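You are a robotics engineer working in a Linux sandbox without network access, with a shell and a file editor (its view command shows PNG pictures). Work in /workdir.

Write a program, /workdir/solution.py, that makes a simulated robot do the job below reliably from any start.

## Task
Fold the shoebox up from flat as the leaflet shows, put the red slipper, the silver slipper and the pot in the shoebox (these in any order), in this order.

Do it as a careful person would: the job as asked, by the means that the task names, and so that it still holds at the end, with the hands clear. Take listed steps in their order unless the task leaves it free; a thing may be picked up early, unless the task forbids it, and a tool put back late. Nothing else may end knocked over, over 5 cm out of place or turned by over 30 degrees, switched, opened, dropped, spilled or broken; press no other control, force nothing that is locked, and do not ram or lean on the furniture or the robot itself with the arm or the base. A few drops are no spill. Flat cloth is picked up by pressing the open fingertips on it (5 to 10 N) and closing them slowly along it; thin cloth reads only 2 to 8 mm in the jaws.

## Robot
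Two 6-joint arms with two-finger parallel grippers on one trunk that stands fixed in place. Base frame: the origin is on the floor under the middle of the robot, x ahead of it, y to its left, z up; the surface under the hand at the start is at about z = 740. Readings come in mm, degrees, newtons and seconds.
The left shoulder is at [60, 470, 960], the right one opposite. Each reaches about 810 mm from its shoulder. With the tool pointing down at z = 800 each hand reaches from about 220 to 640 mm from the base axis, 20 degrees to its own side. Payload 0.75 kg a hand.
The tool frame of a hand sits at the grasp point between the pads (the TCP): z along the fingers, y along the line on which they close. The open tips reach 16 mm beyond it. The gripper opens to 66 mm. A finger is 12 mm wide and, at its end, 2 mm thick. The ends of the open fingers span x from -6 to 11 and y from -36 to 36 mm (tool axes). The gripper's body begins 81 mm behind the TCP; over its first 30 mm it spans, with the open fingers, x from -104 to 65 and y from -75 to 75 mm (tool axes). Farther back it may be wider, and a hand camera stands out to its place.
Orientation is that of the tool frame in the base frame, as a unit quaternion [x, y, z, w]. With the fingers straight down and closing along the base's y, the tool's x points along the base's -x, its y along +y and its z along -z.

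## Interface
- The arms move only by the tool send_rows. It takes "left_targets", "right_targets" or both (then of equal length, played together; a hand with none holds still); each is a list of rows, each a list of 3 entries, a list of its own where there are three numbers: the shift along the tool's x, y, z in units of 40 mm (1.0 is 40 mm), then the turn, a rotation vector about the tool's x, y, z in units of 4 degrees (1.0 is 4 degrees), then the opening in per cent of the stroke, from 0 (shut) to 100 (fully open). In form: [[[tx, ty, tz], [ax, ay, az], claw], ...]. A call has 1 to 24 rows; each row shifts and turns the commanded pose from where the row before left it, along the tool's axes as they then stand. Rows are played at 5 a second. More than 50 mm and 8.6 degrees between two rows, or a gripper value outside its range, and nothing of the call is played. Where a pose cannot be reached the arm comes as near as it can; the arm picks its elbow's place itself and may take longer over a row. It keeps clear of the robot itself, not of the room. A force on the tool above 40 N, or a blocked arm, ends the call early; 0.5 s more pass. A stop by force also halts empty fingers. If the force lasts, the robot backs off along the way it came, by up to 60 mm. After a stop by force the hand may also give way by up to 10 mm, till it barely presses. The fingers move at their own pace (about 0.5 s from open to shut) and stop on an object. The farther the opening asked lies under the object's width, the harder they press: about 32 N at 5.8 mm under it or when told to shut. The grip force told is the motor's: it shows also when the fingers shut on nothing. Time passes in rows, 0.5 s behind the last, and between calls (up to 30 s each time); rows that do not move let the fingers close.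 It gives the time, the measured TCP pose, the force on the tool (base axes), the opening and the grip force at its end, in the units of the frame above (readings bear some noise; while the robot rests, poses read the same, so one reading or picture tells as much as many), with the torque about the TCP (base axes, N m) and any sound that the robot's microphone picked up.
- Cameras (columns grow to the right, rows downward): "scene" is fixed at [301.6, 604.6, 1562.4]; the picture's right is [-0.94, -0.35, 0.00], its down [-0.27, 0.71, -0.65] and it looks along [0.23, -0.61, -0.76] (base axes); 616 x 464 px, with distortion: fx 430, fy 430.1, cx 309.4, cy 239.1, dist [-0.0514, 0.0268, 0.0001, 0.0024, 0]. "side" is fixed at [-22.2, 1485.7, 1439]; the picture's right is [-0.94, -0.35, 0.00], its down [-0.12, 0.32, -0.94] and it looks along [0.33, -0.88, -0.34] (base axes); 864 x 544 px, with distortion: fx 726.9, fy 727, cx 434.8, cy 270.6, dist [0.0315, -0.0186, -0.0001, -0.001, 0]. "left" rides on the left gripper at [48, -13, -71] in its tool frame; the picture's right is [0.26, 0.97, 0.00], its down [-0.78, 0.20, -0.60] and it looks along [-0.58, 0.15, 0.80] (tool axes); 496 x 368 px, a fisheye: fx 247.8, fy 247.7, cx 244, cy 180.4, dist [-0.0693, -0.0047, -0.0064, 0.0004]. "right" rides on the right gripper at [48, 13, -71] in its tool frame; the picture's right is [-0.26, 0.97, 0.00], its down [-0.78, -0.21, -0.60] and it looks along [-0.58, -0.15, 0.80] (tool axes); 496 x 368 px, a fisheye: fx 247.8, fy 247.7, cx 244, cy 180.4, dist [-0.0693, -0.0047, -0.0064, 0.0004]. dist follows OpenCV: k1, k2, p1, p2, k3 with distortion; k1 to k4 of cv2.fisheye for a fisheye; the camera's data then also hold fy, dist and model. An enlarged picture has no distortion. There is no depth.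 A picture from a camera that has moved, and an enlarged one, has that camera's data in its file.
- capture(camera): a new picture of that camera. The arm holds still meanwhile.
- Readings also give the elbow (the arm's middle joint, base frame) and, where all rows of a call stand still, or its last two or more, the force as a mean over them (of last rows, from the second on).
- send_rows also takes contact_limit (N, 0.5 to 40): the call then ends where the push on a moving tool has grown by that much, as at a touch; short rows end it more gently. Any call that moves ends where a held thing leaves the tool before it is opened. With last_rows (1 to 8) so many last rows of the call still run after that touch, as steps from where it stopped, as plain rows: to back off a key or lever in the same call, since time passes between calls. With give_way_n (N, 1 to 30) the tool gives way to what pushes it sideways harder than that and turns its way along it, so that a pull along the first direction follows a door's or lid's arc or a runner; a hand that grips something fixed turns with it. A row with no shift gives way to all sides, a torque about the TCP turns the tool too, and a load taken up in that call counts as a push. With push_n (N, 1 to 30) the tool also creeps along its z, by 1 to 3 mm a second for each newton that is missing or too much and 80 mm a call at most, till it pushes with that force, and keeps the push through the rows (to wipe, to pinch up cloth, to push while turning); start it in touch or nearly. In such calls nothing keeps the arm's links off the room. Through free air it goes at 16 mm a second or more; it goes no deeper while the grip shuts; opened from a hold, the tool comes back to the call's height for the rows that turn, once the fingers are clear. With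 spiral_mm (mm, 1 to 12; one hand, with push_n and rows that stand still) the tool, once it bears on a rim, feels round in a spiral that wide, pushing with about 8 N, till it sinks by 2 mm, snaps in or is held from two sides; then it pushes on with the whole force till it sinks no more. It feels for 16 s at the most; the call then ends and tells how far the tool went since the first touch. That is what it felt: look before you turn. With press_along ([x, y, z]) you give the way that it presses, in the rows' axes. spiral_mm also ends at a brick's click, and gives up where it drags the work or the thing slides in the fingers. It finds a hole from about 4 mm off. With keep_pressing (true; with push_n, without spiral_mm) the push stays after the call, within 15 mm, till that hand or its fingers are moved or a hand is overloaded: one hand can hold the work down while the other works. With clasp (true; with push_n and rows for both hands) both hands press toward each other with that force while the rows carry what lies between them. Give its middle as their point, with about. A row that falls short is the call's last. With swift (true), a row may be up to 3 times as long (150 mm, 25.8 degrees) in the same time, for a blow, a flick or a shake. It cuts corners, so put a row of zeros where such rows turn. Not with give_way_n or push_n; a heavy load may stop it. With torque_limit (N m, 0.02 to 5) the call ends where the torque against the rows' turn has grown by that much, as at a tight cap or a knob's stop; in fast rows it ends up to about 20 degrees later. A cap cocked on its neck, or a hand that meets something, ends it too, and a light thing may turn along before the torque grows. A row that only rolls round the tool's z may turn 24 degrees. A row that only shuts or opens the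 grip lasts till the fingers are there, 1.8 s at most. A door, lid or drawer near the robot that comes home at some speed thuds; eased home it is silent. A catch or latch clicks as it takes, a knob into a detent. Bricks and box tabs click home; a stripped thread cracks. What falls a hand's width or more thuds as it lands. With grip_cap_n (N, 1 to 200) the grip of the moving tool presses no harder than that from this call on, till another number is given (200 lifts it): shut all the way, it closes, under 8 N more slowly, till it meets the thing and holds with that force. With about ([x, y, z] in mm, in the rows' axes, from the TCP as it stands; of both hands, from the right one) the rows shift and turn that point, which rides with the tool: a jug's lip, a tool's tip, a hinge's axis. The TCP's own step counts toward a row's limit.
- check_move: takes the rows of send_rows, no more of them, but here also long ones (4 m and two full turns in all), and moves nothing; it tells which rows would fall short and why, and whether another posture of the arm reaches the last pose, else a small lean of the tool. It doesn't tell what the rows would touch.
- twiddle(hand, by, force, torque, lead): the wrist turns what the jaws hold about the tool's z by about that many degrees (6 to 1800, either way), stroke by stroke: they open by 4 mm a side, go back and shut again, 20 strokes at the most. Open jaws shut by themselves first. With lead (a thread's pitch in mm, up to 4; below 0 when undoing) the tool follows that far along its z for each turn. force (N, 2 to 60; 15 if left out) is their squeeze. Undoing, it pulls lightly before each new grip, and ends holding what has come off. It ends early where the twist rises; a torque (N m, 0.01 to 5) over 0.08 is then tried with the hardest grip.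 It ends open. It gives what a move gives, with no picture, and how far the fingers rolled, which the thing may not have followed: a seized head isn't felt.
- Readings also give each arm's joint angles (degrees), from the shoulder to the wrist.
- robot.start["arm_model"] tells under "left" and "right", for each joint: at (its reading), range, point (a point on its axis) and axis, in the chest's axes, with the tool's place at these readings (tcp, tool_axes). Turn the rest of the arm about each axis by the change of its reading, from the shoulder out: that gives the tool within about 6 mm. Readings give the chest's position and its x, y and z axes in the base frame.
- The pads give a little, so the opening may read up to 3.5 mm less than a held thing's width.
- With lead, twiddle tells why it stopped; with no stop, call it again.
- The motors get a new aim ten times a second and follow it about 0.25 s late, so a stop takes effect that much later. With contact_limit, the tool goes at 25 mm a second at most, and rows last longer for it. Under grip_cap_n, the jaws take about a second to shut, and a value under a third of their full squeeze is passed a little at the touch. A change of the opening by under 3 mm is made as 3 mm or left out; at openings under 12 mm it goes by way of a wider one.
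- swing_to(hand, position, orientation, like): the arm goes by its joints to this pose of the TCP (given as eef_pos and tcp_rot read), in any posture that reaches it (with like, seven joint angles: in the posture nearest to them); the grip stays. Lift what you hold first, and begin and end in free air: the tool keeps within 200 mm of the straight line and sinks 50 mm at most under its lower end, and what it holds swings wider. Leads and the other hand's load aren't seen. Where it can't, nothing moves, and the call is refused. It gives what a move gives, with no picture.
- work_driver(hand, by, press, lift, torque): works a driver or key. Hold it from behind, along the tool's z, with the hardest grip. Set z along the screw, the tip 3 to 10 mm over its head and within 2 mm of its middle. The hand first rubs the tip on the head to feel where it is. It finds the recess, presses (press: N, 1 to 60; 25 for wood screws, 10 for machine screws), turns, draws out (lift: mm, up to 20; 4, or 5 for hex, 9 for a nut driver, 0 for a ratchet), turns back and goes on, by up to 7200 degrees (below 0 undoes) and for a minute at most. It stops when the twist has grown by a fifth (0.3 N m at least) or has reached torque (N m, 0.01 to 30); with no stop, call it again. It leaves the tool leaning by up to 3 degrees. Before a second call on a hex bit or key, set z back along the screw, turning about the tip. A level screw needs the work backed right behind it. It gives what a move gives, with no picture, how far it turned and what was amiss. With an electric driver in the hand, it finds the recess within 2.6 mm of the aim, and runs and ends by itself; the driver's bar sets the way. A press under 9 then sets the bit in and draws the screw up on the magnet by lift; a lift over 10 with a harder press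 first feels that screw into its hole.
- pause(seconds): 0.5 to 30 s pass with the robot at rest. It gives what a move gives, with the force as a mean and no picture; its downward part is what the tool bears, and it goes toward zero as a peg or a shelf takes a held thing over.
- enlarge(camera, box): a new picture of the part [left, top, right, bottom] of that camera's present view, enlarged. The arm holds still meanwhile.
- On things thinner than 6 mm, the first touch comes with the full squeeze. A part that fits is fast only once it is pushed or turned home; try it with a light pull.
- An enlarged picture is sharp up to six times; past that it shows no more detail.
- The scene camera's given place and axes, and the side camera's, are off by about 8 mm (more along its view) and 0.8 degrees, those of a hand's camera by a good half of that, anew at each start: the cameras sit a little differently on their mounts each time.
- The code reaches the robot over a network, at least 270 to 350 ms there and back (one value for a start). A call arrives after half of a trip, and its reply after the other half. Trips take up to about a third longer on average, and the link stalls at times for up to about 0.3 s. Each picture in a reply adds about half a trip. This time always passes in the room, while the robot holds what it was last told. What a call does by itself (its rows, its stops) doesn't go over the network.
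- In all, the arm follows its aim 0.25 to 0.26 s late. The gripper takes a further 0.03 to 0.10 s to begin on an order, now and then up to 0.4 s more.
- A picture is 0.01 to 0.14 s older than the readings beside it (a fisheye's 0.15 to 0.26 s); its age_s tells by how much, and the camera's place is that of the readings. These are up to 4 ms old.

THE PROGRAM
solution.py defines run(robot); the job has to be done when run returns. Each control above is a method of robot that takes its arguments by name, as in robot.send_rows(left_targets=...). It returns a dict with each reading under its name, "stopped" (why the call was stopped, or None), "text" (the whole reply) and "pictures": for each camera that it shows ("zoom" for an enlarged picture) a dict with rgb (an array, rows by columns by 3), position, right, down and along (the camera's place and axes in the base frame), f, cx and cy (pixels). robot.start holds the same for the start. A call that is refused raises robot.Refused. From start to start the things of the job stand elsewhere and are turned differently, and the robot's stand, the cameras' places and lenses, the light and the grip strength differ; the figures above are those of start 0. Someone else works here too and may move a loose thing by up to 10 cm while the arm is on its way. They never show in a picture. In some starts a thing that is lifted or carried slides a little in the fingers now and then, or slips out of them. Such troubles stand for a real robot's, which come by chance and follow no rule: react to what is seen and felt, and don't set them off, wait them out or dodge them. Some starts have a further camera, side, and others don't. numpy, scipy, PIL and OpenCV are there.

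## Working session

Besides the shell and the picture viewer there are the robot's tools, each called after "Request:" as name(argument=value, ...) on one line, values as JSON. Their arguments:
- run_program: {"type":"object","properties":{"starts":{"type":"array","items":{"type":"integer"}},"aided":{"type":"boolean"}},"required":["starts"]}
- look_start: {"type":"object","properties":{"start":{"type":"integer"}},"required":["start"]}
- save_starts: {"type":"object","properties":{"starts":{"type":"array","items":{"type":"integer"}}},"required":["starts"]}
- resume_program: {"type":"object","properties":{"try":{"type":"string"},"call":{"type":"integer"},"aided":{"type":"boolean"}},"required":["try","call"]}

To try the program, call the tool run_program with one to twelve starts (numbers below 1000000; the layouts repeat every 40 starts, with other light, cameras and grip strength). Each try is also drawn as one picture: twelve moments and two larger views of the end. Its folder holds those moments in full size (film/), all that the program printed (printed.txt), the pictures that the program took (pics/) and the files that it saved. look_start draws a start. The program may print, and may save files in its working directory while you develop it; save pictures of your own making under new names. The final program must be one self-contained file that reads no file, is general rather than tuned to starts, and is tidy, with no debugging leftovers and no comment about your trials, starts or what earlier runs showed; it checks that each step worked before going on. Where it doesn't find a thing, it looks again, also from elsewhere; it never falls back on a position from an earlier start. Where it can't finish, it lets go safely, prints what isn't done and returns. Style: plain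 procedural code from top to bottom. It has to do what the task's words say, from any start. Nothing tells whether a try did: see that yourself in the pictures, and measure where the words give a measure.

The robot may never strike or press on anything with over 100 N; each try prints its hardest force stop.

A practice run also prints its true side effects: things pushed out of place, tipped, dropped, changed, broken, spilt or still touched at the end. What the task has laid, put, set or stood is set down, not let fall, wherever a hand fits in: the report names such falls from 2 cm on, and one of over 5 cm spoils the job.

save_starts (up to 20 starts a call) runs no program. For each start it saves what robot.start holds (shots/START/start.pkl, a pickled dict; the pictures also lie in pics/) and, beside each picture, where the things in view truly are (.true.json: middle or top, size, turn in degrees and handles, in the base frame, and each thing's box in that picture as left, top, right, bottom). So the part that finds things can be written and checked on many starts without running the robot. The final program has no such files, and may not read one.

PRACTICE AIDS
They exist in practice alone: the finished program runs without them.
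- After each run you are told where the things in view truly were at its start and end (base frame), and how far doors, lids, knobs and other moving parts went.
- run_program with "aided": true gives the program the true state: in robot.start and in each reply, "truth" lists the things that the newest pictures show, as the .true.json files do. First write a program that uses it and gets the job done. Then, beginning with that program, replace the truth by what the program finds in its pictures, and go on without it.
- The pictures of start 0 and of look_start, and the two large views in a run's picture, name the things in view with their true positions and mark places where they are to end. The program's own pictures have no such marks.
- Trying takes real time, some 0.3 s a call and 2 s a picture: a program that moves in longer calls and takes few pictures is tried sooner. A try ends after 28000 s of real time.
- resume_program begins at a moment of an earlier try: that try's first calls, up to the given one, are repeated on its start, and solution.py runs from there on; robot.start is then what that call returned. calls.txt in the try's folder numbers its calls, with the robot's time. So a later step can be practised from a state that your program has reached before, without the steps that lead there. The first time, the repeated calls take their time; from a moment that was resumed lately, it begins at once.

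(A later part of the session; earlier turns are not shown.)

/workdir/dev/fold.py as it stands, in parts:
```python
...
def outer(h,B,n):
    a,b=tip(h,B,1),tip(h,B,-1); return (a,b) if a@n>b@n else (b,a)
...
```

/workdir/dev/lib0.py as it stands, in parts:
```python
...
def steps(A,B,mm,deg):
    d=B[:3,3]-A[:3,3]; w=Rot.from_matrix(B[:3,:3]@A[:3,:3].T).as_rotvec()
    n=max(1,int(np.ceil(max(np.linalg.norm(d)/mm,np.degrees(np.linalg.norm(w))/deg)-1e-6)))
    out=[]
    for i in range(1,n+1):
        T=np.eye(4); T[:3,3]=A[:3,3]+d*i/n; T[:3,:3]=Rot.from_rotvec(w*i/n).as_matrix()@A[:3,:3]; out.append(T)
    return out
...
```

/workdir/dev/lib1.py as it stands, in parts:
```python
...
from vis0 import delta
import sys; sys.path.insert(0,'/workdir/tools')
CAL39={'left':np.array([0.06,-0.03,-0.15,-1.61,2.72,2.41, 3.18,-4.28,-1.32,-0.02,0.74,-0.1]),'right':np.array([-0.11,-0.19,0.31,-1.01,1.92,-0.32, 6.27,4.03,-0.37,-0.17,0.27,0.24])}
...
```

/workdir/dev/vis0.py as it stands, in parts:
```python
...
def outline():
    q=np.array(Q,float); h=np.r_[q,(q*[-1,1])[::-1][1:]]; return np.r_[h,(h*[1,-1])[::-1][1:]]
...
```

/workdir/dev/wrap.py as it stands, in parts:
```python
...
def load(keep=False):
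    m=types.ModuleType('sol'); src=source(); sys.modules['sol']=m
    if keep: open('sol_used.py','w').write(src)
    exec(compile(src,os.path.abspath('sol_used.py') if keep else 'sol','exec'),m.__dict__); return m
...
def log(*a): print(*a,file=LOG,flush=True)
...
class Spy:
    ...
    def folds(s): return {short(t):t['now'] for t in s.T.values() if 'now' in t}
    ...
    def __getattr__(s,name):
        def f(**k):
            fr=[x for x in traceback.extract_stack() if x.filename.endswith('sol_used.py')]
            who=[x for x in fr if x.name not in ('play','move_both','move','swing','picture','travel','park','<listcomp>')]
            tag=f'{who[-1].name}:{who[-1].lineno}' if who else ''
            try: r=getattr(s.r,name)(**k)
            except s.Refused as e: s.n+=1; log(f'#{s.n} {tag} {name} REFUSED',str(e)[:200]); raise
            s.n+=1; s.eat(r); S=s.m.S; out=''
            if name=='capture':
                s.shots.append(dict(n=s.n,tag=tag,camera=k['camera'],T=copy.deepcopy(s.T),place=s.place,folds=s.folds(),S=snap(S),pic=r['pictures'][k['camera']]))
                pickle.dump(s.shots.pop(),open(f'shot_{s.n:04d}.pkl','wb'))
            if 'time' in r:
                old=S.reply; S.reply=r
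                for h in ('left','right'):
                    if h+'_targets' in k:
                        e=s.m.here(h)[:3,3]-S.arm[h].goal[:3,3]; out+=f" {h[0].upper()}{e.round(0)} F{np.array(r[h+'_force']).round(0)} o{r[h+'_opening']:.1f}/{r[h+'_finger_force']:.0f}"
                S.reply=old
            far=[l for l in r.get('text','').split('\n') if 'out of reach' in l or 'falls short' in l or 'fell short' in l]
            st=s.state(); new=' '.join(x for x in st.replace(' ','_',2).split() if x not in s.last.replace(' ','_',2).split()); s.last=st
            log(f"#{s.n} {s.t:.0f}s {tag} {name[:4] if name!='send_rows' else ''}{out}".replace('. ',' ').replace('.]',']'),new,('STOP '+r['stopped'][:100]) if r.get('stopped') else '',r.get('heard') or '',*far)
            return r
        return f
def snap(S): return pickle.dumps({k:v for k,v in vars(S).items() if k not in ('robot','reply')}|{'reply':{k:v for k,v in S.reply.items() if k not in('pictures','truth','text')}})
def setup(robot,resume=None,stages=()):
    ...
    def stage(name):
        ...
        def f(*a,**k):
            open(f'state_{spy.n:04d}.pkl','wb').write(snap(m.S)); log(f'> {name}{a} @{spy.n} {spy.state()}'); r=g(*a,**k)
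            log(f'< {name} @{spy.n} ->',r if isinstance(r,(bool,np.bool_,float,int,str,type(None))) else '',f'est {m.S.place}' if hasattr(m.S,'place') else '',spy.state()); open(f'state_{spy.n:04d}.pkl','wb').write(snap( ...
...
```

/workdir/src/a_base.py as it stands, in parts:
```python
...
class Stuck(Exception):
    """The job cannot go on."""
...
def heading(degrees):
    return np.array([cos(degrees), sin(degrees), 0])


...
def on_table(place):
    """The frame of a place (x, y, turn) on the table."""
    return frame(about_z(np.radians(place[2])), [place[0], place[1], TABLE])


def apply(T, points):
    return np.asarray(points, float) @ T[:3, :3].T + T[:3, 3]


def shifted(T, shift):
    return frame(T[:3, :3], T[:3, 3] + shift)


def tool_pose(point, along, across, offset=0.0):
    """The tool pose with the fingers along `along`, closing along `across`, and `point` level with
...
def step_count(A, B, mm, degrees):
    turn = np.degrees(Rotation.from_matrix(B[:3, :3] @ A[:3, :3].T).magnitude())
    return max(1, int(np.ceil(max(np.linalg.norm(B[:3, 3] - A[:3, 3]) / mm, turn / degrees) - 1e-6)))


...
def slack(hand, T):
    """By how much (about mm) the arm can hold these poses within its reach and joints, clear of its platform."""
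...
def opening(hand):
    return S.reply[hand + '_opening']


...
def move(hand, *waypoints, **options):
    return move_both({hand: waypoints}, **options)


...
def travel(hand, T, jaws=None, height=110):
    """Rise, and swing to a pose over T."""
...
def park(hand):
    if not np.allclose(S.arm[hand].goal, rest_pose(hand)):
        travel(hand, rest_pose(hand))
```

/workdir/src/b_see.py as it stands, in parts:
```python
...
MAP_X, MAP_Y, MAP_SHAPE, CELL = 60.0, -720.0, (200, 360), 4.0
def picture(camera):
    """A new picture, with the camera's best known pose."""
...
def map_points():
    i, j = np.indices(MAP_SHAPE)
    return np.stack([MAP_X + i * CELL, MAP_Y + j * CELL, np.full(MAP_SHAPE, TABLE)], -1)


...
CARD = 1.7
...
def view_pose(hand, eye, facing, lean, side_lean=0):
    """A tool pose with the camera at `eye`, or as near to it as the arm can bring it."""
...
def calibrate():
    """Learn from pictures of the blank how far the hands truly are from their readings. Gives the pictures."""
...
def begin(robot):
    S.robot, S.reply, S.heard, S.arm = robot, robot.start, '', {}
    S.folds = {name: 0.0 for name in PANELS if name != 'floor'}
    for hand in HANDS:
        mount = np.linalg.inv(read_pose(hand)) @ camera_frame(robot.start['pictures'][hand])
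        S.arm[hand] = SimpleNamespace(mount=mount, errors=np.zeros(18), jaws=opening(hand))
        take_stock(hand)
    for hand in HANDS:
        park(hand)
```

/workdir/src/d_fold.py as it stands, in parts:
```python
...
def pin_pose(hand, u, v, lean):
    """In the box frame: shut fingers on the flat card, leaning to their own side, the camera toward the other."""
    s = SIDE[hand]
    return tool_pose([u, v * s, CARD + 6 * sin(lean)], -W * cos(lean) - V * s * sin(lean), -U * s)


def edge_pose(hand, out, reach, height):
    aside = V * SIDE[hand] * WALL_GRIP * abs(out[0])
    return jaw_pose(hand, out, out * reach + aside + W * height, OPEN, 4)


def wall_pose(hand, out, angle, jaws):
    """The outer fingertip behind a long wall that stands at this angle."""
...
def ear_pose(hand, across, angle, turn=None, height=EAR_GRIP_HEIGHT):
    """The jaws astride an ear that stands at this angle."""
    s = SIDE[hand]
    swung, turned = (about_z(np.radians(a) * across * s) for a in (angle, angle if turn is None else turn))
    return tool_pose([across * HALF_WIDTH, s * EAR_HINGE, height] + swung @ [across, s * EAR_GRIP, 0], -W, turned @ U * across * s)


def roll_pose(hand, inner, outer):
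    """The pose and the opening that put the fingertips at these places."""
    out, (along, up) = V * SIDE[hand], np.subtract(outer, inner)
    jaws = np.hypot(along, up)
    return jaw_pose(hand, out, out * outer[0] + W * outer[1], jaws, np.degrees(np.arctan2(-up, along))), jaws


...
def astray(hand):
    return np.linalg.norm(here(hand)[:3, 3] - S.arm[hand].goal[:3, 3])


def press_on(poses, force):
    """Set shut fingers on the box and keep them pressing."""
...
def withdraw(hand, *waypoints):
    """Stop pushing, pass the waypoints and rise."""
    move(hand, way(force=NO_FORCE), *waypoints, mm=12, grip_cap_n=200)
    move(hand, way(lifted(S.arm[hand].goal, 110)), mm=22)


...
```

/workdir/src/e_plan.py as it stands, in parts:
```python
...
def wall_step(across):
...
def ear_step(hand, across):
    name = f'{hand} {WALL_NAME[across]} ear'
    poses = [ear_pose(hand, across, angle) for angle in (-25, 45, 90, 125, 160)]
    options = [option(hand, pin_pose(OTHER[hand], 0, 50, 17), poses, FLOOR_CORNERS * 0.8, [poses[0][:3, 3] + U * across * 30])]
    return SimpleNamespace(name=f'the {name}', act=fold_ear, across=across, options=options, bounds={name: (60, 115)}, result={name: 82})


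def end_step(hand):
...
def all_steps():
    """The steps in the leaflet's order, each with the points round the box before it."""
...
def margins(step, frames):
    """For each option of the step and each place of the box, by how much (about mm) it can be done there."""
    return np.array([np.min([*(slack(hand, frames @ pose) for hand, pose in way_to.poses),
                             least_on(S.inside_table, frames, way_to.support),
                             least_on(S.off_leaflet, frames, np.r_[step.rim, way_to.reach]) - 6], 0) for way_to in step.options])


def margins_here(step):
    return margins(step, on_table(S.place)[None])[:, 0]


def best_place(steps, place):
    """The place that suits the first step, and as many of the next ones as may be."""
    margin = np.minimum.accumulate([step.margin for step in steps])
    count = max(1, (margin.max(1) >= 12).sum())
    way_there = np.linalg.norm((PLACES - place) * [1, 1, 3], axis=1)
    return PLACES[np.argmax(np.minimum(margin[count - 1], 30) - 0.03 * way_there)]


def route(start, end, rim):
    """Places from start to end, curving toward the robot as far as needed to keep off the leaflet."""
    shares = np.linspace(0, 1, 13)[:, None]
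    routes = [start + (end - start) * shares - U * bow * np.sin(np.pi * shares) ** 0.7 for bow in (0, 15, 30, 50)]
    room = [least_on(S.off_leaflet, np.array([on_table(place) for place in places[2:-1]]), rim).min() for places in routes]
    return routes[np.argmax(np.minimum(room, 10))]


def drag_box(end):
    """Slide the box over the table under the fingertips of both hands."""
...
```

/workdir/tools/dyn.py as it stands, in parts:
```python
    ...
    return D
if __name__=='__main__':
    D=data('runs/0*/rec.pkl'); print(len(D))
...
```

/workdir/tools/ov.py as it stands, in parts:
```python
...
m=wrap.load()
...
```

```bash
cd /workdir; cat > tools/clear.py <<'E'
import sys; sys.path.insert(0,'/workdir/tools')
from ov import *
from scipy.spatial import cKDTree
def bx(x,y,z,n=6): return np.stack(np.meshgrid(*[np.linspace(a,b,max(2,int(abs(b-a)/n)+1)) for a,b in (x,y,z)]),-1).reshape(-1,3)
def cloud(hand,o):
    s=m.SIDE[hand]; P={'rail':bx((-27,27),(-75,75),(-72,-102)),'housing':np.r_[bx((-104,-55),(-22,22),(-81,-130)),bx((-55,-30),(-15,15),(-115,-135))],'cam':bx((25,66),(-13*s-14,-13*s+14),(-58,-92)),'body':bx((-34,34),(-34,34),(-102,-235))}
    F=[]
    for d in np.arange(0,90,5):
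        x0,x1=np.interp(d,[0,67,90],[-6,-27,-27]),np.interp(d,[0,67],[11,20]); t=np.interp(d,[0,67],[2.5,22])
        for k in (1,-1): F.append(bx((x0,x1),(k*o/2,k*(o/2+t)),(16-d,16-d)))
    P['finger']=np.concatenate(F); return P
def gap(h,path,pin):
    A=cloud(m.OTHER[h],3); trees={k:cKDTree(m.apply(pin,v)) for k,v in A.items()}; best=(1e9,)
    for i,(T,o) in enumerate(path):
        for k,v in cloud(h,o).items():
            w=m.apply(T,v)
            for k2,t in trees.items():
                d=t.query(w,distance_upper_bound=80)[0].min()
                if d<best[0]: best=(round(d),i,k,k2)
    return best
if __name__=='__main__':
    h='left'; U,V,W=np.eye(3)
    for ac in (1,-1):
        st=m.wall_step(ac); o=st.options[0]
        print('wall',ac,gap(h,[(m.edge_pose(h,U*ac,140,0),66)]+[(m.wall_pose(h,U*ac,a,26),26) for a in range(30,171,20)],o.pin))
        st=m.ear_step(h,ac); print('ear',ac,gap(h,[(m.ear_pose(h,ac,a),0) for a in range(0,161,10)],st.options[0].pin))
    pin=m.end_step(h).options[0].pin
    print('roll',gap(h,[m.roll_pose(h,*t) for t in m.ROLL],pin))
    print('drag',gap(h,[(m.pin_pose(h,0,50,17),3)],pin))
    for name,p in (('wallpin',m.wall_step(-1).options[0].pin),('pin',pin)):
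        for k,v in cloud('right',3).items():
            w=m.apply(p,v); w=w[w[:,2]<62]
            if len(w): print(name,k,w.min(0),w.max(0))
E
python3 tools/clear.py
```

```text
wall 1 (13, 8, 'rail', 'cam')
ear 1 (11, 15, 'cam', 'cam')
wall -1 (13, 8, 'rail', 'cam')
ear -1 (9, 16, 'housing', 'body')
roll (18, 9, 'rail', 'cam')
drag (17, 0, 'cam', 'cam')
wallpin housing [  23.  -152.9   59.3] [  67.  -147.1   61.4]
wallpin finger [ 21.5 -71.3   1.7] [ 68.5 -11.7  61.7]
pin finger [-22.9 -94.2   1.7] [ 22.9 -39.5  61.8]
```

```bash
cd /workdir; cat > src/c_look.py <<'E'
# ---------------------------------------------------------------- looking at the box and the things

def look_at_box(hand):
    s = SIDE[hand]
    vantage = view_pose(hand, apply(on_table(S.place), [0, 130 * s, 270]), S.place[2] + 75 * s, 20)
    if step_count(S.arm[hand].goal, vantage, 20, 10) > 1:
        travel(hand, vantage, OPEN)
    view = picture(hand)


def look_down(hand, spot):
    """A picture from above a spot on the table."""
    toward = np.degrees(np.arctan2(*(SHOULDER[hand][:2] - spot)[::-1]))
    poses = [view_pose(hand, np.r_[spot, TABLE + 250], facing * SIDE[hand], 15) for facing in (0, 45, 90)]
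    travel(hand, min(poses, key=lambda T: np.linalg.norm(apply(T, S.arm[hand].mount[:3, 3])[:2] - spot) // 10), OPEN)
    return picture(hand)


def find_thing(name):
    pass


E
cat > src/f_pack.py <<'E'
# ---------------------------------------------------------------- moving the things

GRIP_FORCE, GRIP_HEIGHT = 14, 7.0
# Where each thing goes in the box: its v, and the turn of the grip against the box.
PACKING = {'red slipper': (53, 0), 'silver slipper': (-53, 0), 'pot': (0, 90)}


def grip_pose(centre, turn, lean):
    """The jaws across a thing that lies along `turn`, the fingers leaning along it."""
    return tool_pose([*centre, TABLE + GRIP_HEIGHT], -W * cos(lean) + heading(turn) * sin(lean), heading(turn + 90))


def distance_to(thing, points):
    """How far points lie from a thing's outline."""
    axis, half = heading(thing.turn)[:2], (thing.length - thing.width) / 2
    offset = points[..., :2] - thing.centre
    return np.linalg.norm(offset - np.clip(offset @ axis, -half, half)[..., None] * axis, axis=-1) - thing.width / 2


def plan_carry(name, spot, end_turn):
    """The hand and its poses, at the table's level, from the thing to the spot."""
    thing, best = S.things[name], (-np.inf,)
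    others = [other for other in S.things.values() if other is not thing]
    turns = np.arange(0, 360, 20) if thing.length < 1.4 * thing.width else thing.turn + np.array([0, 180])
    shares = np.linspace(0, 1, 12)
    for turn in turns:
        fingers = thing.centre + np.outer([-42, 42], heading(turn + 90)[:2])
        room = min([distance_to(other, fingers).min() for other in others], default=20)
        changes = [0] if end_turn is None else (end_turn - turn + 90) % 180 - 90 + np.array([0, -180, 180])
        for change in changes:
            for lean in (0, -12, 12, -24, 24):
                path = np.array([grip_pose(thing.centre + (spot - thing.centre) * k, turn + change * k, lean) for k in shares])
                for hand in HANDS:
                    reach = min(slack(hand, path[[0, -1]]).min(), slack(hand, path + np.pad([[70]], ((2, 1), (3, 0)))).min())
                    merit = min(reach, 15) + min(room, 15) - 0.25 * abs(lean) - 0.01 * abs(change)
                    if merit > best[0]:
                        best = merit, hand, path
    return best[1:]


def carry(name, spot, end_turn, floor, height):
    """Pick a thing up and set it down at the spot. True if it was held all the way."""
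    hand, path = plan_carry(name, spot, end_turn)
    park(OTHER[hand])
    travel(hand, path[0], OPEN, 70)
    picture(hand)
    if not move(hand, way(path[0]), mm=10) or astray(hand) > 8:
        withdraw(hand)
        return False
    move(hand, way(jaws=0), wait=2, grip_cap_n=GRIP_FORCE)
    width = opening(hand)

    def held(*waypoints, **options):
        return move(hand, *waypoints, persist=0, **options) and opening(hand) > width - 10

    end = shifted(path[-1], W * floor)
    done = (width > 18 and held(way(shifted(path[0], W * height)), mm=12)
            and held(*(way(shifted(T, W * height)) for T in path[1:]), mm=25, degrees=8)
            and picture(hand) and held(way(shifted(end, W * 10)), mm=12) and held(way(end, force=-2 * W), mm=4, wait=1))
    if opening(hand) > 10 and not done:
        move(hand, way(shifted(S.arm[hand].goal, W * (end[2, 3] - S.arm[hand].goal[2, 3]))), mm=6, contact_limit=10)
    withdraw(hand, way(jaws=min(OPEN, opening(hand) + 12)), way(), way())
    if done:
        S.things[name].centre = np.array(spot)
    return done


def work_area(steps):
    """A map of how far each point lies from where the box and the fingers will go."""
    place, points = S.place, []
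    for k, step in enumerate(steps):
        stations = [place]
        if margins(step, on_table(place)[None]).max() < 3:
            stations = route(place, best_place(steps[k:], place), step.rim)
        place = stations[-1]
        points += [apply(on_table(station), step.rim) for station in stations]
        points += [apply(on_table(place), way_to.reach) for way_to in step.options]
    cells = (np.concatenate(points)[:, :2] - [MAP_X, MAP_Y]) / CELL
    area = cv2.fillConvexPoly(np.zeros(MAP_SHAPE, np.uint8), cv2.convexHull(np.int32(cells[:, ::-1].round())), 1)
    return distance_transform_edt(1 - area) * CELL


def clear_the_way(steps):
    """Set aside the things that lie where the box will be."""
    away, points = work_area(steps), map_points()
    for name in PACKING:
        for _ in range(4):
            thing = find_thing(name)
            if away[distance_to(thing, points) < 0].min() > 25:
                break
            room = np.min([away - 45, S.inside_table - 30, S.off_leaflet - 40, points[..., 0] - 230,
                           *(distance_to(other, points) - 35 for other in S.things.values() if other is not thing)], 0)
            room = np.minimum(room - thing.length / 2, 530 - np.linalg.norm(points - SHOULDER['left' if thing.centre[1] > 0 else 'right'] * [1, 1, 0] - W * TABLE, axis=-1))
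            cost = np.linalg.norm(points[..., :2] - thing.centre, axis=-1) + 20 * np.maximum(0, -room)
            if carry(name, points.reshape(-1, 3)[cost.argmin(), :2], None, 0, 48):
                break


def pack():
    for name, (v, turn) in PACKING.items():
        for _ in range(4):
            find_thing(name)
            if carry(name, apply(on_table(S.place), [0, v, 0])[:2], S.place[2] + turn, CARD, 70):
                break


E
cat > src/g_run.py <<'E'
# ---------------------------------------------------------------- the job

def place_box(steps):
    """See to it that the box lies where the first of the steps can be done."""
    for _ in range(4):
        if margins_here(steps[0]).max() >= min(3, steps[0].margin.max() - 10):
            return
        drag_box(best_place(steps, S.place))
        hand = 'left' if S.place[1] > 0 else 'right'
        park(OTHER[hand])
        look_at_box(hand)
    raise Stuck(f'the shoebox cannot be brought within reach for {steps[0].name}')


def do_step(steps):
    """Do the first of the steps, again if the picture shows that it has not worked."""
    step = steps[0]
    for _ in range(3):
        place_box(steps)
        way_to = step.options[margins_here(step).argmax()]
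        hand, holder = way_to.hand, OTHER[way_to.hand]
        if S.arm[hand].force.any():
            park(hand)
        press_on({holder: way_to.pin}, PIN_FORCE)
        look_at_box(hand)
        step.act(hand, step.across)
        look_at_box(hand)
        if all(low <= S.folds[name] <= high for name, (low, high) in step.bounds.items()):
            return
    raise Stuck(f'{step.name} does not stay folded')


def run(robot):
    begin(robot)
    try:
        map_table(calibrate())
        S.steps = steps = all_steps()
        for name in PACKING:
            find_thing(name)
        clear_the_way(steps)
        for k in range(len(steps) - 1):
            do_step(steps[k:])
        place_box(steps[-1:])
        pack()
    except Stuck as trouble:
        print('Not done:', trouble)
    for hand in HANDS:
        park(hand)
E
sed -i "s/^    S.folds = {name: 0.0 for name in PANELS if name != 'floor'}/&\n    S.creased, S.things = {'front': 0, 'back': 0}, {}/" src/b_see.py
cat >> dev/wrap.py <<'E'
NAMES={'FW':'front','BW':'back','LFE':'left front ear','LBE':'left back ear','RFE':'right front ear','RBE':'right back ear','LOW':'left outer','LWT':'left top','LIW':'left inner','ROW':'right outer','RWT':'right top','RIW':'right inner'}
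def gauge(m,spy):
    m.S.G=m.on_table(m.S.place)@np.linalg.inv(m.on_table(spy.place))
def in_my_frame(m,place):
    T=m.S.G@m.on_table(place); return np.array([T[0,3],T[1,3],np.degrees(np.arctan2(T[1,0],T[0,0]))])
def true_thing(m,spy,name):
    t=spy.T[name]; p=in_my_frame(m,[*t['centre'][:2],t['yaw']+90]); return types.SimpleNamespace(centre=p[:2],turn=p[2],length=t['size'][1],width=t['size'][0])
E
cat > solution.py <<'E'
import sys; sys.path.insert(0,'/workdir/dev')
import wrap, pickle, numpy as np
from wrap import log
def run(robot):
    m,spy=wrap.setup(robot,stages=('calibrate','clear_the_way','carry','drag_box','do_step','pack'))
    S=m.S; mt,lb=m.map_table,m.look_at_box
    def map_table(v): mt(v); wrap.gauge(m,spy)
    def look(hand):
        lb(hand); S.place=wrap.in_my_frame(m,spy.place); S.folds.update({wrap.NAMES[k]:v for k,v in spy.folds().items()})
    def find(name):
        m.picture('scene'); t=wrap.true_thing(m,spy,name); h='left' if t.centre[1]>0 else 'right'; m.park(m.OTHER[h]); m.look_down(h,t.centre); S.things[name]=wrap.true_thing(m,spy,name); return S.things[name]
    m.map_table,m.look_at_box,m.find_thing=map_table,look,find
    m.run(spy)
E
python3 - <<'E'
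import re
p='/workdir/dev/wrap.py'; s=open(p).read()
s=s.replace("log(f'> {name}{a} @","log(f'> {name} {a[0][0].name if name==\"do_step\" else a[0] if name in (\"carry\",\"drag_box\") else \"\"} @")
s=s.replace("if k not in ('robot','reply')}","if k not in ('robot','reply','steps')}")
s=s.replace("'travel','park','<listcomp>')","'travel','park','<listcomp>','held')")
open(p,'w').write(s)
E
sed -i 's/S.steps = steps = all_steps()/steps = all_steps()/' src/g_run.py; python3 -c "
import sys; sys.path.insert(0,'dev'); import wrap; wrap.load()"
```

```text
(no output)
```

Request:
run_program(starts=[39,2], aided=true)

```text
start 39: the program ran to its end; ended at 345 s after 174 calls; force stops 0; side effects: none; picture: runs/034_start39/film.png
truly, at the start (base frame, mm): shoebox middle [411.0, -17.0, 741.0], turned -91.0 degrees; red slipper middle [403.0, 336.0, 758.0], turned -56.0 degrees; shoebox inside top [415.0, -17.0, 742.0], turned -91.0 degrees; silver slipper middle [327.0, -298.0, 758.0], turned 14.0 degrees; pot middle [534.0, -286.0, 759.0], turned -86.0 degrees; shoebox left front ear middle [311.0, 123.0, 741.0], turned to 0.0 degrees (shut 90.0, open 0.0); shoebox right front ear middle [305.0, -152.0, 741.0], turned to 0.0 degrees (shut 90.0, open 0.0); shoebox right outer wall middle [408.0, -152.0, 741.0], turned to 0.0 degrees (shut 90.0, open 0.0); shoebox right wall top middle [407.0, -182.0, 741.0], turned to 0.0 degrees (shut 90.0, open 0.0); shoebox front wall middle [307.0, -15.0, 741.0], turned to 0.0 degrees (shut 90.0, open 0.0); shoebox right inner wall middle [407.0, -213.0, 741.0], turned to 0.0 degrees (shut 90.0, open 0.0); shoebox left outer wall middle [414.0, 117.0, 741.0], turned to 0.0 degrees (shut 90.0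, open 0.0); shoebox left wall top middle [415.0, 148.0, 741.0], turned to 0.0 degrees (shut 90.0, open 0.0); shoebox left inner wall middle [416.0, 178.0, 741.0], turned to 0.0 degrees (shut 90.0, open 0.0); shoebox right back ear middle [511.0, -157.0, 741.0], turned to 0.0 degrees (shut 90.0, open 0.0); shoebox left back ear middle [517.0, 118.0, 741.0], turned to 0.0 degrees (shut 90.0, open 0.0)
truly, at the end (base frame, mm): shoebox middle [384.0, 15.0, 741.0], turned -66.0 degrees; red slipper middle [403.0, 336.0, 758.0], turned -56.0 degrees; shoebox inside top [388.0, 16.0, 742.0], turned -66.0 degrees; silver slipper middle [301.0, -353.0, 758.0], turned 13.0 degrees; pot middle [534.0, -286.0, 759.0], turned -86.0 degrees; shoebox left back ear middle [410.0, 175.0, 767.0], turned to -17.9 degrees (shut 90.0, open 0.0); shoebox left inner wall middle [305.0, 193.0, 741.0], turned to -0.0 degrees (shut 90.0, open 0.0); shoebox left wall top middle [317.0, 166.0, 741.0], turned to 0.3 degrees (shut 90.0, open 0.0); shoebox right front ear middle [346.0, -153.0, 741.0], turned to 0.0 degrees (shut 90.0, open 0.0); shoebox left outer wall middle [329.0, 137.0, 741.0], turned to 0.0 degrees (shut 90.0, open 0.0); shoebox right inner wall middle [463.0, -164.0, 741.0], turned to -0.0 degrees (shut 90.0, open 0.0); shoebox right wall top middle [451.0, -137.0, 741.0], turned to 0.6 degrees (shut 90.0, open 0.0); shoebox right outer wall middle [438.0, -108.0, 741.0], turned to 0.0 degrees (shut 90.0, open 0.0); shoebox left front ear middle [234.0, 99.0, 741.0], turned to 0.2 degrees (shut 90.0, open 0.0); shoebox back wall middle [456.0, 46.0, 769.0], turned to 84.4 degrees (shut 90.0, open 0.0); shoebox right back ear middle [521.0, -74.0, 767.0], turned to -17.9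 degrees (shut 90.0, open 0.0)
truly, parts that move: shoebox left front ear turns from 90 (shut) to 0 (open) degrees: 0 at the start, 0 to 0.2 on the way, 0.2 at the end; shoebox right front ear turns from 90 (shut) to 0 (open) degrees: 0 at the start, 0 to 0 on the way, 0 at the end; shoebox right outer wall turns from 90 (shut) to 0 (open) degrees: 0 at the start, -0.1 to 0 on the way, 0 at the end; shoebox right wall top turns from 90 (shut) to 0 (open) degrees: 0 at the start, 0 to 0.8 on the way, 0.6 at the end; shoebox front wall turns from 90 (shut) to 0 (open) degrees: 0 at the start, 0 to 0.1 on the way, 0.1 at the end; shoebox right inner wall turns from 90 (shut) to 0 (open) degrees: 0 at the start, 0 to 0 on the way, -0 at the end; shoebox left outer wall turns from 90 (shut) to 0 (open) degrees: 0 at the start, 0 to 0.3 on the way, 0 at the end; shoebox left wall top turns from 90 (shut) to 0 (open) degrees: 0 at the start, 0 to 0.4 on the way, 0.3 at the end
Not done: the back wall does not stay folded

start 2: the program ran to its end; ended at 344 s after 177 calls; force stops 0; side effects: none; picture: runs/034_start2/film.png
truly, at the start (base frame, mm): shoebox middle [344.0, 32.0, 741.0], turned -78.0 degrees; red slipper middle [330.0, 326.0, 758.0], turned -38.0 degrees; shoebox inside top [348.0, 33.0, 742.0], turned -78.0 degrees; silver slipper middle [346.0, -309.0, 758.0], turned 130.0 degrees; pot middle [460.0, -290.0, 759.0], turned -90.0 degrees; shoebox right front ear middle [272.0, -124.0, 741.0], turned to 0.0 degrees (shut 90.0, open 0.0); shoebox right wall top middle [379.0, -129.0, 741.0], turned to 0.0 degrees (shut 90.0, open 0.0); shoebox right outer wall middle [372.0, -99.0, 741.0], turned to 0.0 degrees (shut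 90.0, open 0.0); shoebox right inner wall middle [385.0, -159.0, 741.0], turned to 0.0 degrees (shut 90.0, open 0.0); shoebox right back ear middle [474.0, -81.0, 741.0], turned to 0.0 degrees (shut 90.0, open 0.0); shoebox front wall middle [242.0, 10.0, 741.0], turned to 0.0 degrees (shut 90.0, open 0.0); shoebox left front ear middle [214.0, 145.0, 741.0], turned to 0.0 degrees (shut 90.0, open 0.0); shoebox left outer wall middle [316.0, 164.0, 741.0], turned to 0.0 degrees (shut 90.0, open 0.0); shoebox back wall middle [446.0, 54.0, 741.0], turned to 0.0 degrees (shut 90.0, open 0.0); shoebox left wall top middle [309.0, 194.0, 741.0], turned to 0.0 degrees (shut 90.0, open 0.0); shoebox left inner wall middle [303.0, 224.0, 741.0], turned to 0.0 degrees (shut 90.0, open 0.0)
truly, at the end (base frame, mm): shoebox middle [333.0, 39.0, 741.0], turned -72.0 degrees; red slipper middle [320.0, 369.0, 758.0], turned -38.0 degrees; shoebox inside top [337.0, 40.0, 742.0], turned -72.0 degrees; silver slipper middle [331.0, -359.0, 758.0], turned 129.0 degrees; pot middle [476.0, -314.0, 759.0], turned -94.0 degrees; shoebox left inner wall middle [272.0, 225.0, 741.0], turned to -0.0 degrees (shut 90.0, open 0.0); shoebox left back ear middle [387.0, 201.0, 748.0], turned to -0.0 degrees (shut 90.0, open 0.0); shoebox left wall top middle [281.0, 196.0, 741.0], turned to -0.1 degrees (shut 90.0, open 0.0); shoebox left outer wall middle [291.0, 167.0, 741.0], turned to 0.2 degrees (shut 90.0, open 0.0); shoebox right inner wall middle [394.0, -147.0, 741.0], turned to -0.0 degrees (shut 90.0, open 0.0); shoebox right front ear middle [278.0, -124.0, 741.0], turned to 0.0 degrees (shut 90.0, open 0.0); shoebox right wall top middle [384.0, -118.0, 741.0], turned to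 -0.0 degrees (shut 90.0, open 0.0); shoebox left front ear middle [192.0, 138.0, 741.0], turned to 0.3 degrees (shut 90.0, open 0.0); shoebox right outer wall middle [375.0, -89.0, 741.0], turned to 0.0 degrees (shut 90.0, open 0.0); shoebox back wall middle [431.0, 71.0, 749.0], turned to 16.0 degrees (shut 90.0, open 0.0); shoebox right back ear middle [473.0, -60.0, 748.0], turned to -0.0 degrees (shut 90.0, open 0.0)
truly, parts that move: shoebox right front ear turns from 90 (shut) to 0 (open) degrees: 0 at the start, 0 to 0 on the way, 0 at the end; shoebox right wall top turns from 90 (shut) to 0 (open) degrees: 0 at the start, 0 to 0 on the way, -0 at the end; shoebox right outer wall turns from 90 (shut) to 0 (open) degrees: 0 at the start, 0 to 0 on the way, 0 at the end; shoebox right inner wall turns from 90 (shut) to 0 (open) degrees: 0 at the start, 0 to 0 on the way, -0 at the end; shoebox right back ear turns from 90 (shut) to 0 (open) degrees: 0 at the start, 0 to 0 on the way, -0 at the end; shoebox front wall turns from 90 (shut) to 0 (open) degrees: 0 at the start, 0 to 0.1 on the way, 0.1 at the end; shoebox left front ear turns from 90 (shut) to 0 (open) degrees: 0 at the start, 0 to 0.4 on the way, 0.3 at the end; shoebox left outer wall turns from 90 (shut) to 0 (open) degrees: 0 at the start, 0 to 0.4 on the way, 0.2 at the end
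Not done: the back wall does not stay folded
```

```bash
cd /workdir; sed -n '/< calibrate/,$p' runs/034_start39/log.txt | grep -v -E 'swin +$|capt +$' | cut -c1-150 | head -95
```

```text
< calibrate @43 ->  est [403.3 -18.3  -1.1] [411 -17 -1.3] 
> clear_the_way  @54 [411 -17 -1.3] 
> carry silver slipper @62 [411 -17 -1.3] 
#65 101s carry:1112  R[-1  0 -1] F[1 0 3] o65.9/0   
#66 103s carry:1115  R[-2  0 -3] F[-0 -0  5] o48.1/12   
#67 105s carry:1122  R[-1  1 -1] F[-0  1 -8] o48.1/12   
#68 108s carry:1123  R[ 0 -0 -1] F[ 5  4 -5] o48.1/12   
#70 110s carry:1124  R[ 0 -1 -1] F[2 0 4] o48.1/12   
#71 112s carry:1124  R[-1 -2 -2] F[2 1 5] o48.1/12   
#72 114s withdraw:815  R[-1 -1 -2] F[ 1 -1  3] o60.0/0   
#73 116s withdraw:816  R[ 2 -1 -0] F[ 0  0 -6] o60.0/0   
< carry @73 -> True est [403.3 -18.3  -1.1] [411 -17 -1.3] 
#75 118s look_down:727  R[ 2 -1  1] F[ 0 -1 -4] o65.9/0   
< clear_the_way @77 -> None est [403.3 -18.3  -1.1] [411 -17 -1.3] 
> do_step the back wall @77 [411 -17 -1.3] 
> drag_box [380.   0.  20.] @77 [411 -17 -1.3] 
#78 123s press_on:807  L[-1  0  0] F[ 2 -0 -0] o3.6/0   
#80 126s press_on:807  R[1 0 0] F[-10  -2  -1] o2.5/0   
#82 130s press_on:809  L[-0 -1  1] F[ 2 -2  4] o3.6/0 R[-1 -0 -1] F[ 1 -0  3] o2.5/0   
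#83 132s press_on:810  L[-1 -1 -0] F[ 3 -2 10] o3.6/0 R[-1 -0 -1] F[ 1  1 12] o2.5/0   
#84 136s drag_box:1061  L[ 1  3 -0] F[ 9 -5  1] o3.4/0 R[-2 -4 -2] F[-10 -10  12] o2.5/0 [402_2_13.1] RWT=1  
#85 138s drag_box:1062  L[-0 -0 -0] F[-1  1 -6] o3.6/0 R[ 0  0 -0] F[ 0  0 -5] o2.5/0   
< drag_box @85 -> None est [380.   0.  20.] [402 2 13.1] RWT=1
#87 142s look_at_box:719  R[1 2 3] F[ 4  3 -4] o65.5/0   
> drag_box [380.  10.  20.] @89 [402 2 13.1] RWT=1
#92 150s press_on:807  R[-0 -1 -0] F[6 2 0] o2.7/0   
#93 153s press_on:807 swin [402_2_13.2]  
#94 154s press_on:809  L[-1 -0 -0] F[ 2 -1  3] o3.6/0 R[-0 -1 -0] F[2 0 3] o2.7/0 [402_2_13.1]  
#95 156s press_on:810  L[-1  1 -0] F[ 2 -2 12] o3.6/0 R[-1 -1 -2] F[ 2  0 11] o2.7/0   
#96 160s drag_box:1061  L[0 2 0] F[ 8 -5 -0] o3.4/0 R[-0 -5 -2] F[-6 -8 10] o2.9/0 [393_9_18.1]  
#97 162s drag_box:1062  L[-1 -0  1] F[-1 -0 -5] o3.6/0 R[ 0 -2  1] F[-0 -0 -4] o2.7/0 [392_10_18.1]  
< drag_box @97 -> None est [380.  10.  20.] [392 10 18.1] RWT=1
#98 164s place_box:1181 swin [392_10_18.2]  
#99 166s look_at_box:719  L[-1 -1  3] F[ 0 -1 -4] o65.7/0   
#103 172s press_on:809  R[-2  0 -0] F[3 1 3] o2.7/0   
#104 174s press_on:810  R[-2 -1 -2] F[-4 -4 15] o2.7/0 [392_10_18.3]  
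#106 177s lift_edge:826 swin [392_10_18.4]  
#107 179s lift_edge:827  L[1 1 2] F[ 2 -3  2] o65.7/0   
#108 180s lift_edge:829  L[ 0  2 -0] F[-0  1  3] o65.7/0   
#109 182s lift_edge:830  L[-0 -0 -0] F[ 5 -4 11] o65.7/0   
#110 184s lift_edge:832  L[0 1 0] F[-9  9  7] o65.7/0   
#111 191s lift_edge:833  L[ 6  5 -1] F[1 4 7] o50.7/1 [391_10_18.8]  
#112 192s lift_edge:834  L[6 5 0] F[-9 11  2] o50.7/1   
#113 195s lift_edge:835  L[4 3 2] F[ 12 -10  -4] o47.7/0   
#114 196s lift_edge:841  L[1 1 2] F[-2  2 -4] o23.8/0   
#115 199s lift_edge:829  L[-0 -0 -0] F[-11  10   2] o65.9/0   
#116 200s lift_edge:830  L[ 1  1 -0] F[ 7 -7 13] o65.4/0 [391_10_18.9]  
#117 202s lift_edge:832  L[-0  1  0] F[-10  10   7] o65.7/0 [391_11_18.9]  
#118 209s lift_edge:833  L[10  9 -1] F[0 6 4] o34.8/4 [389_11_19.9]  
#119 210s lift_edge:834  L[10 10 -1] F[3 6 1] o31.9/3 [389_11_20.0]  
#120 214s lift_edge:835  L[12 10  1] F[ 9  0 -5] o27.9/3 [389_11_20.2] BW=2  
#121 218s lift_edge:842  L[-1 -2  1] F[10 -9 -5] o0.0/0 BW=1  
#122 220s withdraw:815  L[-2 -1  2] F[ 12 -10  -3] o65.5/0   
#123 221s withdraw:816  L[-1 -2 -0] F[-1  1 -5] o65.5/0   
#126 224s look_at_box:720 capt [389_12_20.2]  
#128 229s lift_edge:827  L[ 1  0 -1] F[ 2 -2  2] o65.5/0   
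#129 231s lift_edge:829  L[-0 -1 -1] F[ 2 -1  3] o65.5/0   
#130 232s lift_edge:830  L[-0 -1 -0] F[  9 -10  12] o65.4/0   
#131 234s lift_edge:832  L[0 1 0] F[ 6 -5  8] o65.4/0   
#132 241s lift_edge:833  L[ 4  5 -0] F[0 4 4] o53.2/2 [388_12_20.8]  
#133 242s lift_edge:834  L[5 5 0] F[1 4 0] o53.0/1 BW=2  
#134 246s lift_edge:835  L[6 5 2] F[12 -7 -4] o49.2/1 BW=4  
#135 248s lift_edge:829  L[ 1  2 -0] F[-11   9   2] o65.9/0 BW=1  
#136 249s lift_edge:830  L[2 1 0] F[ 2 -1 10] o65.9/0   
#137 251s lift_edge:832  L[-0  2  0] F[-8  6  4] o65.9/0 [388_12_21.0]  
#138 258s lift_edge:833  L[11 11 -1] F[5 4 3] o31.2/4 [386_13_22.1]  
#139 259s lift_edge:834  L[12 11  0] F[6 3 0] o27.9/3 BW=2  
#140 262s lift_edge:835  L[11 11  0] F[ 9  1 -4] o27.9/3 [385_13_22.2]  
#141 266s lift_edge:842  L[12 13 -0] F[14 -2 -4] o27.9/3 [384_13_22.9] BW=25  
#142 271s fold_wall:870  L[ 0  0 -1] F[ 2 -2  3] o25.1/0 [384_14_22.9] BW=6  
#143 274s withdraw:815  L[-0  1 -0] F[-9  8  1] o27.9/0 [384_14_22.7]  
#144 276s withdraw:816  L[-0  2 -1] F[-2  1 -4] o27.9/0   
#145 277s look_at_box:719  L[ 0  2 -0] F[-1  1 -6] o65.9/0 [385_14_22.7]  
#149 282s lift_edge:826 swin [385_14_22.9]  
#150 284s lift_edge:827  L[-1  1  0] F[ 1 -0  2] o65.9/0   
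#151 286s lift_edge:829  L[-1  1 -0] F[0 0 2] o65.9/0   
#152 288s lift_edge:830  L[-1 -0  0] F[-2  2  9] o65.9/0   
#153 290s lift_edge:832  L[ 0  1 -0] F[-1  2  4] o65.9/0   
#154 296s lift_edge:833  L[6 4 0] F[ 4 -0  2] o51.9/2 [384_14_23.1] BW=7  
#155 297s lift_edge:834  L[6 4 0] F[-0  4 -0] o51.9/2   
#156 301s lift_edge:835  L[6 5 2] F[12 -6 -4] o48.5/2 BW=9  
#157 303s lift_edge:829  L[-1  0  0] F[-10   9   2] o65.9/0   
#158 304s lift_edge:830  L[ 0  0 -0] F[-2  2 11] o65.9/0   
#159 306s lift_edge:832  L[-1  1  0] F[-9  7  4] o65.9/0   
#160 313s lift_edge:833  L[8 7 1] F[2 3 4] o40.7/6 [384_14_23.7] BW=11  
#161 314s lift_edge:834  L[8 7 1] F[-6 12  1] o39.3/2 BW=12  
#162 318s lift_edge:835  L[10  8  3] F[11 -3 -3] o35.5/3 BW=13  
#163 322s lift_edge:842  L[11  8  3] F[ 7  1 -2] o27.0/3 [383_15_23.8] BW=38  
#164 326s fold_wall:870  L[7 1 6] F[5 1 9] o27.7/1 [383_15_23.9] BW=141 LBE=-5 RBE=-5  
#165 328s fold_wall:878  L[ 4 -1  2] F[ 6 -5 13] o27.7/1 BW=149 LBE=-22 RBE=-22  
#166 329s fold_wall:878  L[ 2 -1 -1] F[ 5 -6 12] o27.7/1 BW=152 LBE=-34 RBE=-34  
#167 332s withdraw:815  L[ 0  0 -0] F[-6  6  1] o27.4/0 BW=84 LBE=-18 RBE=-18  
#168 334s withdraw:816  L[1 0 0] F[-0  2 -4] o27.4/0   
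#169 335s look_at_box:719  L[1 0 3] F[-2  2 -4] o65.9/0   
PRINT Not done: the back wall does not stay folded
```

```bash
cd /workdir; sed -n '/> do_step/,$p' runs/034_start2/log.txt | grep -v -E 'swin +$|capt +$|:82[679] ' | cut -c1-130 | head -70
```

```text
> do_step the back wall @99 [344 32 12.0] 
#100 159s press_on:807  R[ 1 -1  1] F[ 4  1 -3] o3.6/0   
#101 162s press_on:807 swin [344_32_12.1]  
#102 164s press_on:809  R[-1  0  2] F[0 1 3] o3.6/0   
#103 166s press_on:810  R[-1 -1 -0] F[-0 -1 16] o3.6/0 [344_33_12.0]  
#104 167s look_at_box:719  L[2 0 6] F[ 1 -1 -0] o66.0/0   
#110 177s lift_edge:830  L[ 0 -0 -2] F[ 2 -1 11] o65.8/0   
#111 179s lift_edge:832  L[1 1 0] F[-1  1  4] o66.0/0 [344_33_12.0]  
#112 186s lift_edge:833  L[ 6  5 -0] F[-1  6  4] o49.2/2 [343_34_12.6]  
#113 187s lift_edge:834  L[ 6  5 -0] F[2 2 2] o49.2/1   
#114 190s lift_edge:835  L[7 4 2] F[ 9 -4 -5] o49.0/2 BW=1  
#116 193s lift_edge:830  L[ 1  1 -0] F[-2  1 15] o65.4/0 [343_34_12.7]  
#117 195s lift_edge:832  L[-1  1  0] F[-4  5  5] o65.6/0   
#118 202s lift_edge:833  L[ 9  8 -1] F[4 5 3] o32.4/3 [340_35_14.3]  
#119 203s lift_edge:834  L[10  8 -0] F[-2  9  1] o32.4/3   
#120 207s lift_edge:835  L[2 0 2] F[ 6 -6 -5] o1.4/0 [338_36_15.0]  
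#121 211s lift_edge:842  L[1 1 1] F[10 -9 -5] o0.0/26 [338_36_15.1]  
#122 212s withdraw:815  L[-0  0  1] F[ 9 -9 -4] o66.0/0   
#123 214s withdraw:816  L[-1  0  0] F[-2  1 -4] o66.0/0   
#126 216s look_at_box:720 capt [339_36_15.1]  
#130 225s lift_edge:830  L[-1 -0 -1] F[-1  0  8] o66.0/0   
#131 226s lift_edge:832  L[ 1  1 -0] F[-0  1  2] o66.0/0   
#132 233s lift_edge:833  L[ 5  4 -1] F[0 4 2] o54.8/1 [338_36_15.4]  
#133 235s lift_edge:834  L[6 4 0] F[ 4 -0  1] o51.2/1 [338_37_15.7] BW=1  
#134 238s lift_edge:835  L[ 2 -0  2] F[ 7 -6 -5] o47.8/0   
#136 242s lift_edge:830  L[ 0  0 -0] F[ 2 -1 10] o65.8/0   
#137 244s lift_edge:832  L[-0  0  0] F[-0 -0  6] o65.6/0   
#138 250s lift_edge:833  L[10  8 -0] F[1 7 2] o34.2/3 [335_37_17.0] BW=2  
#139 252s lift_edge:834  L[10  9 -0] F[3 8 0] o31.2/4 [334_37_17.2]  
#140 255s lift_edge:835  L[11  9  1] F[12 -2 -6] o29.0/4 [334_38_17.2] BW=4  
#141 259s lift_edge:842  L[12  9  3] F[14 -2 -3] o29.0/4 BW=29  
#142 264s fold_wall:870  L[ 0 -0 -0] F[ 2 -3  2] o25.0/0 BW=9  
#143 267s withdraw:815  L[-1  1 -1] F[-8  8  1] o28.0/0   
#144 269s withdraw:816  L[ 0  1 -0] F[-2  1 -5] o28.0/0   
#145 270s look_at_box:719  L[1 1 2] F[-0  3 -5] o66.0/0   
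#146 272s look_at_box:719 swin [335_38_17.2]  
#148 275s press_on:807  R[-2  1 -0] F[-1 -1 -5] o3.6/0 [335_37_17.1]  
#150 278s press_on:809  R[ 0 -1 -0] F[1 0 2] o3.6/0   
#151 280s press_on:810  R[-0 -1 -0] F[ 2 -2 16] o3.6/0 [335_38_17.0]  
#156 288s lift_edge:830  L[-1 -0 -1] F[0 1 7] o66.0/0   
#157 290s lift_edge:832  L[-0  0  0] F[-4  2  3] o66.0/0   
#158 297s lift_edge:833  L[6 4 0] F[4 2 2] o47.8/2 [334_38_17.7] BW=10  
#159 298s lift_edge:834  L[6 4 1] F[-3  8  0] o47.8/2   
#160 301s lift_edge:835  L[6 4 1] F[ 9 -4 -4] o47.6/1 BW=12  
#161 303s lift_edge:841  L[7 4 3] F[12 -7 -4] o45.0/2 BW=15  
#163 306s lift_edge:830  L[ 0  1 -0] F[ 1 -2 10] o66.0/0   
#164 308s lift_edge:832  L[-2 -0  0] F[-6  5  1] o66.0/0   
#165 315s lift_edge:833  L[7 5 1] F[2 4 5] o40.4/6 [333_39_17.9] BW=13  
#166 316s lift_edge:834  L[7 5 2] F[-3  9  1] o39.6/3 BW=14  
#167 320s lift_edge:835  L[8 6 3] F[12 -5 -3] o36.6/2 BW=15  
#168 324s lift_edge:842  L[8 6 3] F[ 8 -1 -4] o30.0/3 [333_39_18.2] BW=40  
#169 328s fold_wall:870  L[ 1 -0  0] F[ 2 -2  3] o25.8/0 BW=16  
#170 332s withdraw:815  L[ 1  2 -0] F[-8  8  0] o25.8/0   
#171 333s withdraw:816  L[ 2  1 -0] F[-1  0 -4] o25.8/0   
#172 335s look_at_box:719  L[3 1 2] F[ 3 -4 -3] o66.0/0   
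PRINT Not done: the back wall does not stay folded
#176 342s run:1219  R[ 0  1 -0] F[-0 -1 -5] o3.6/0   
```

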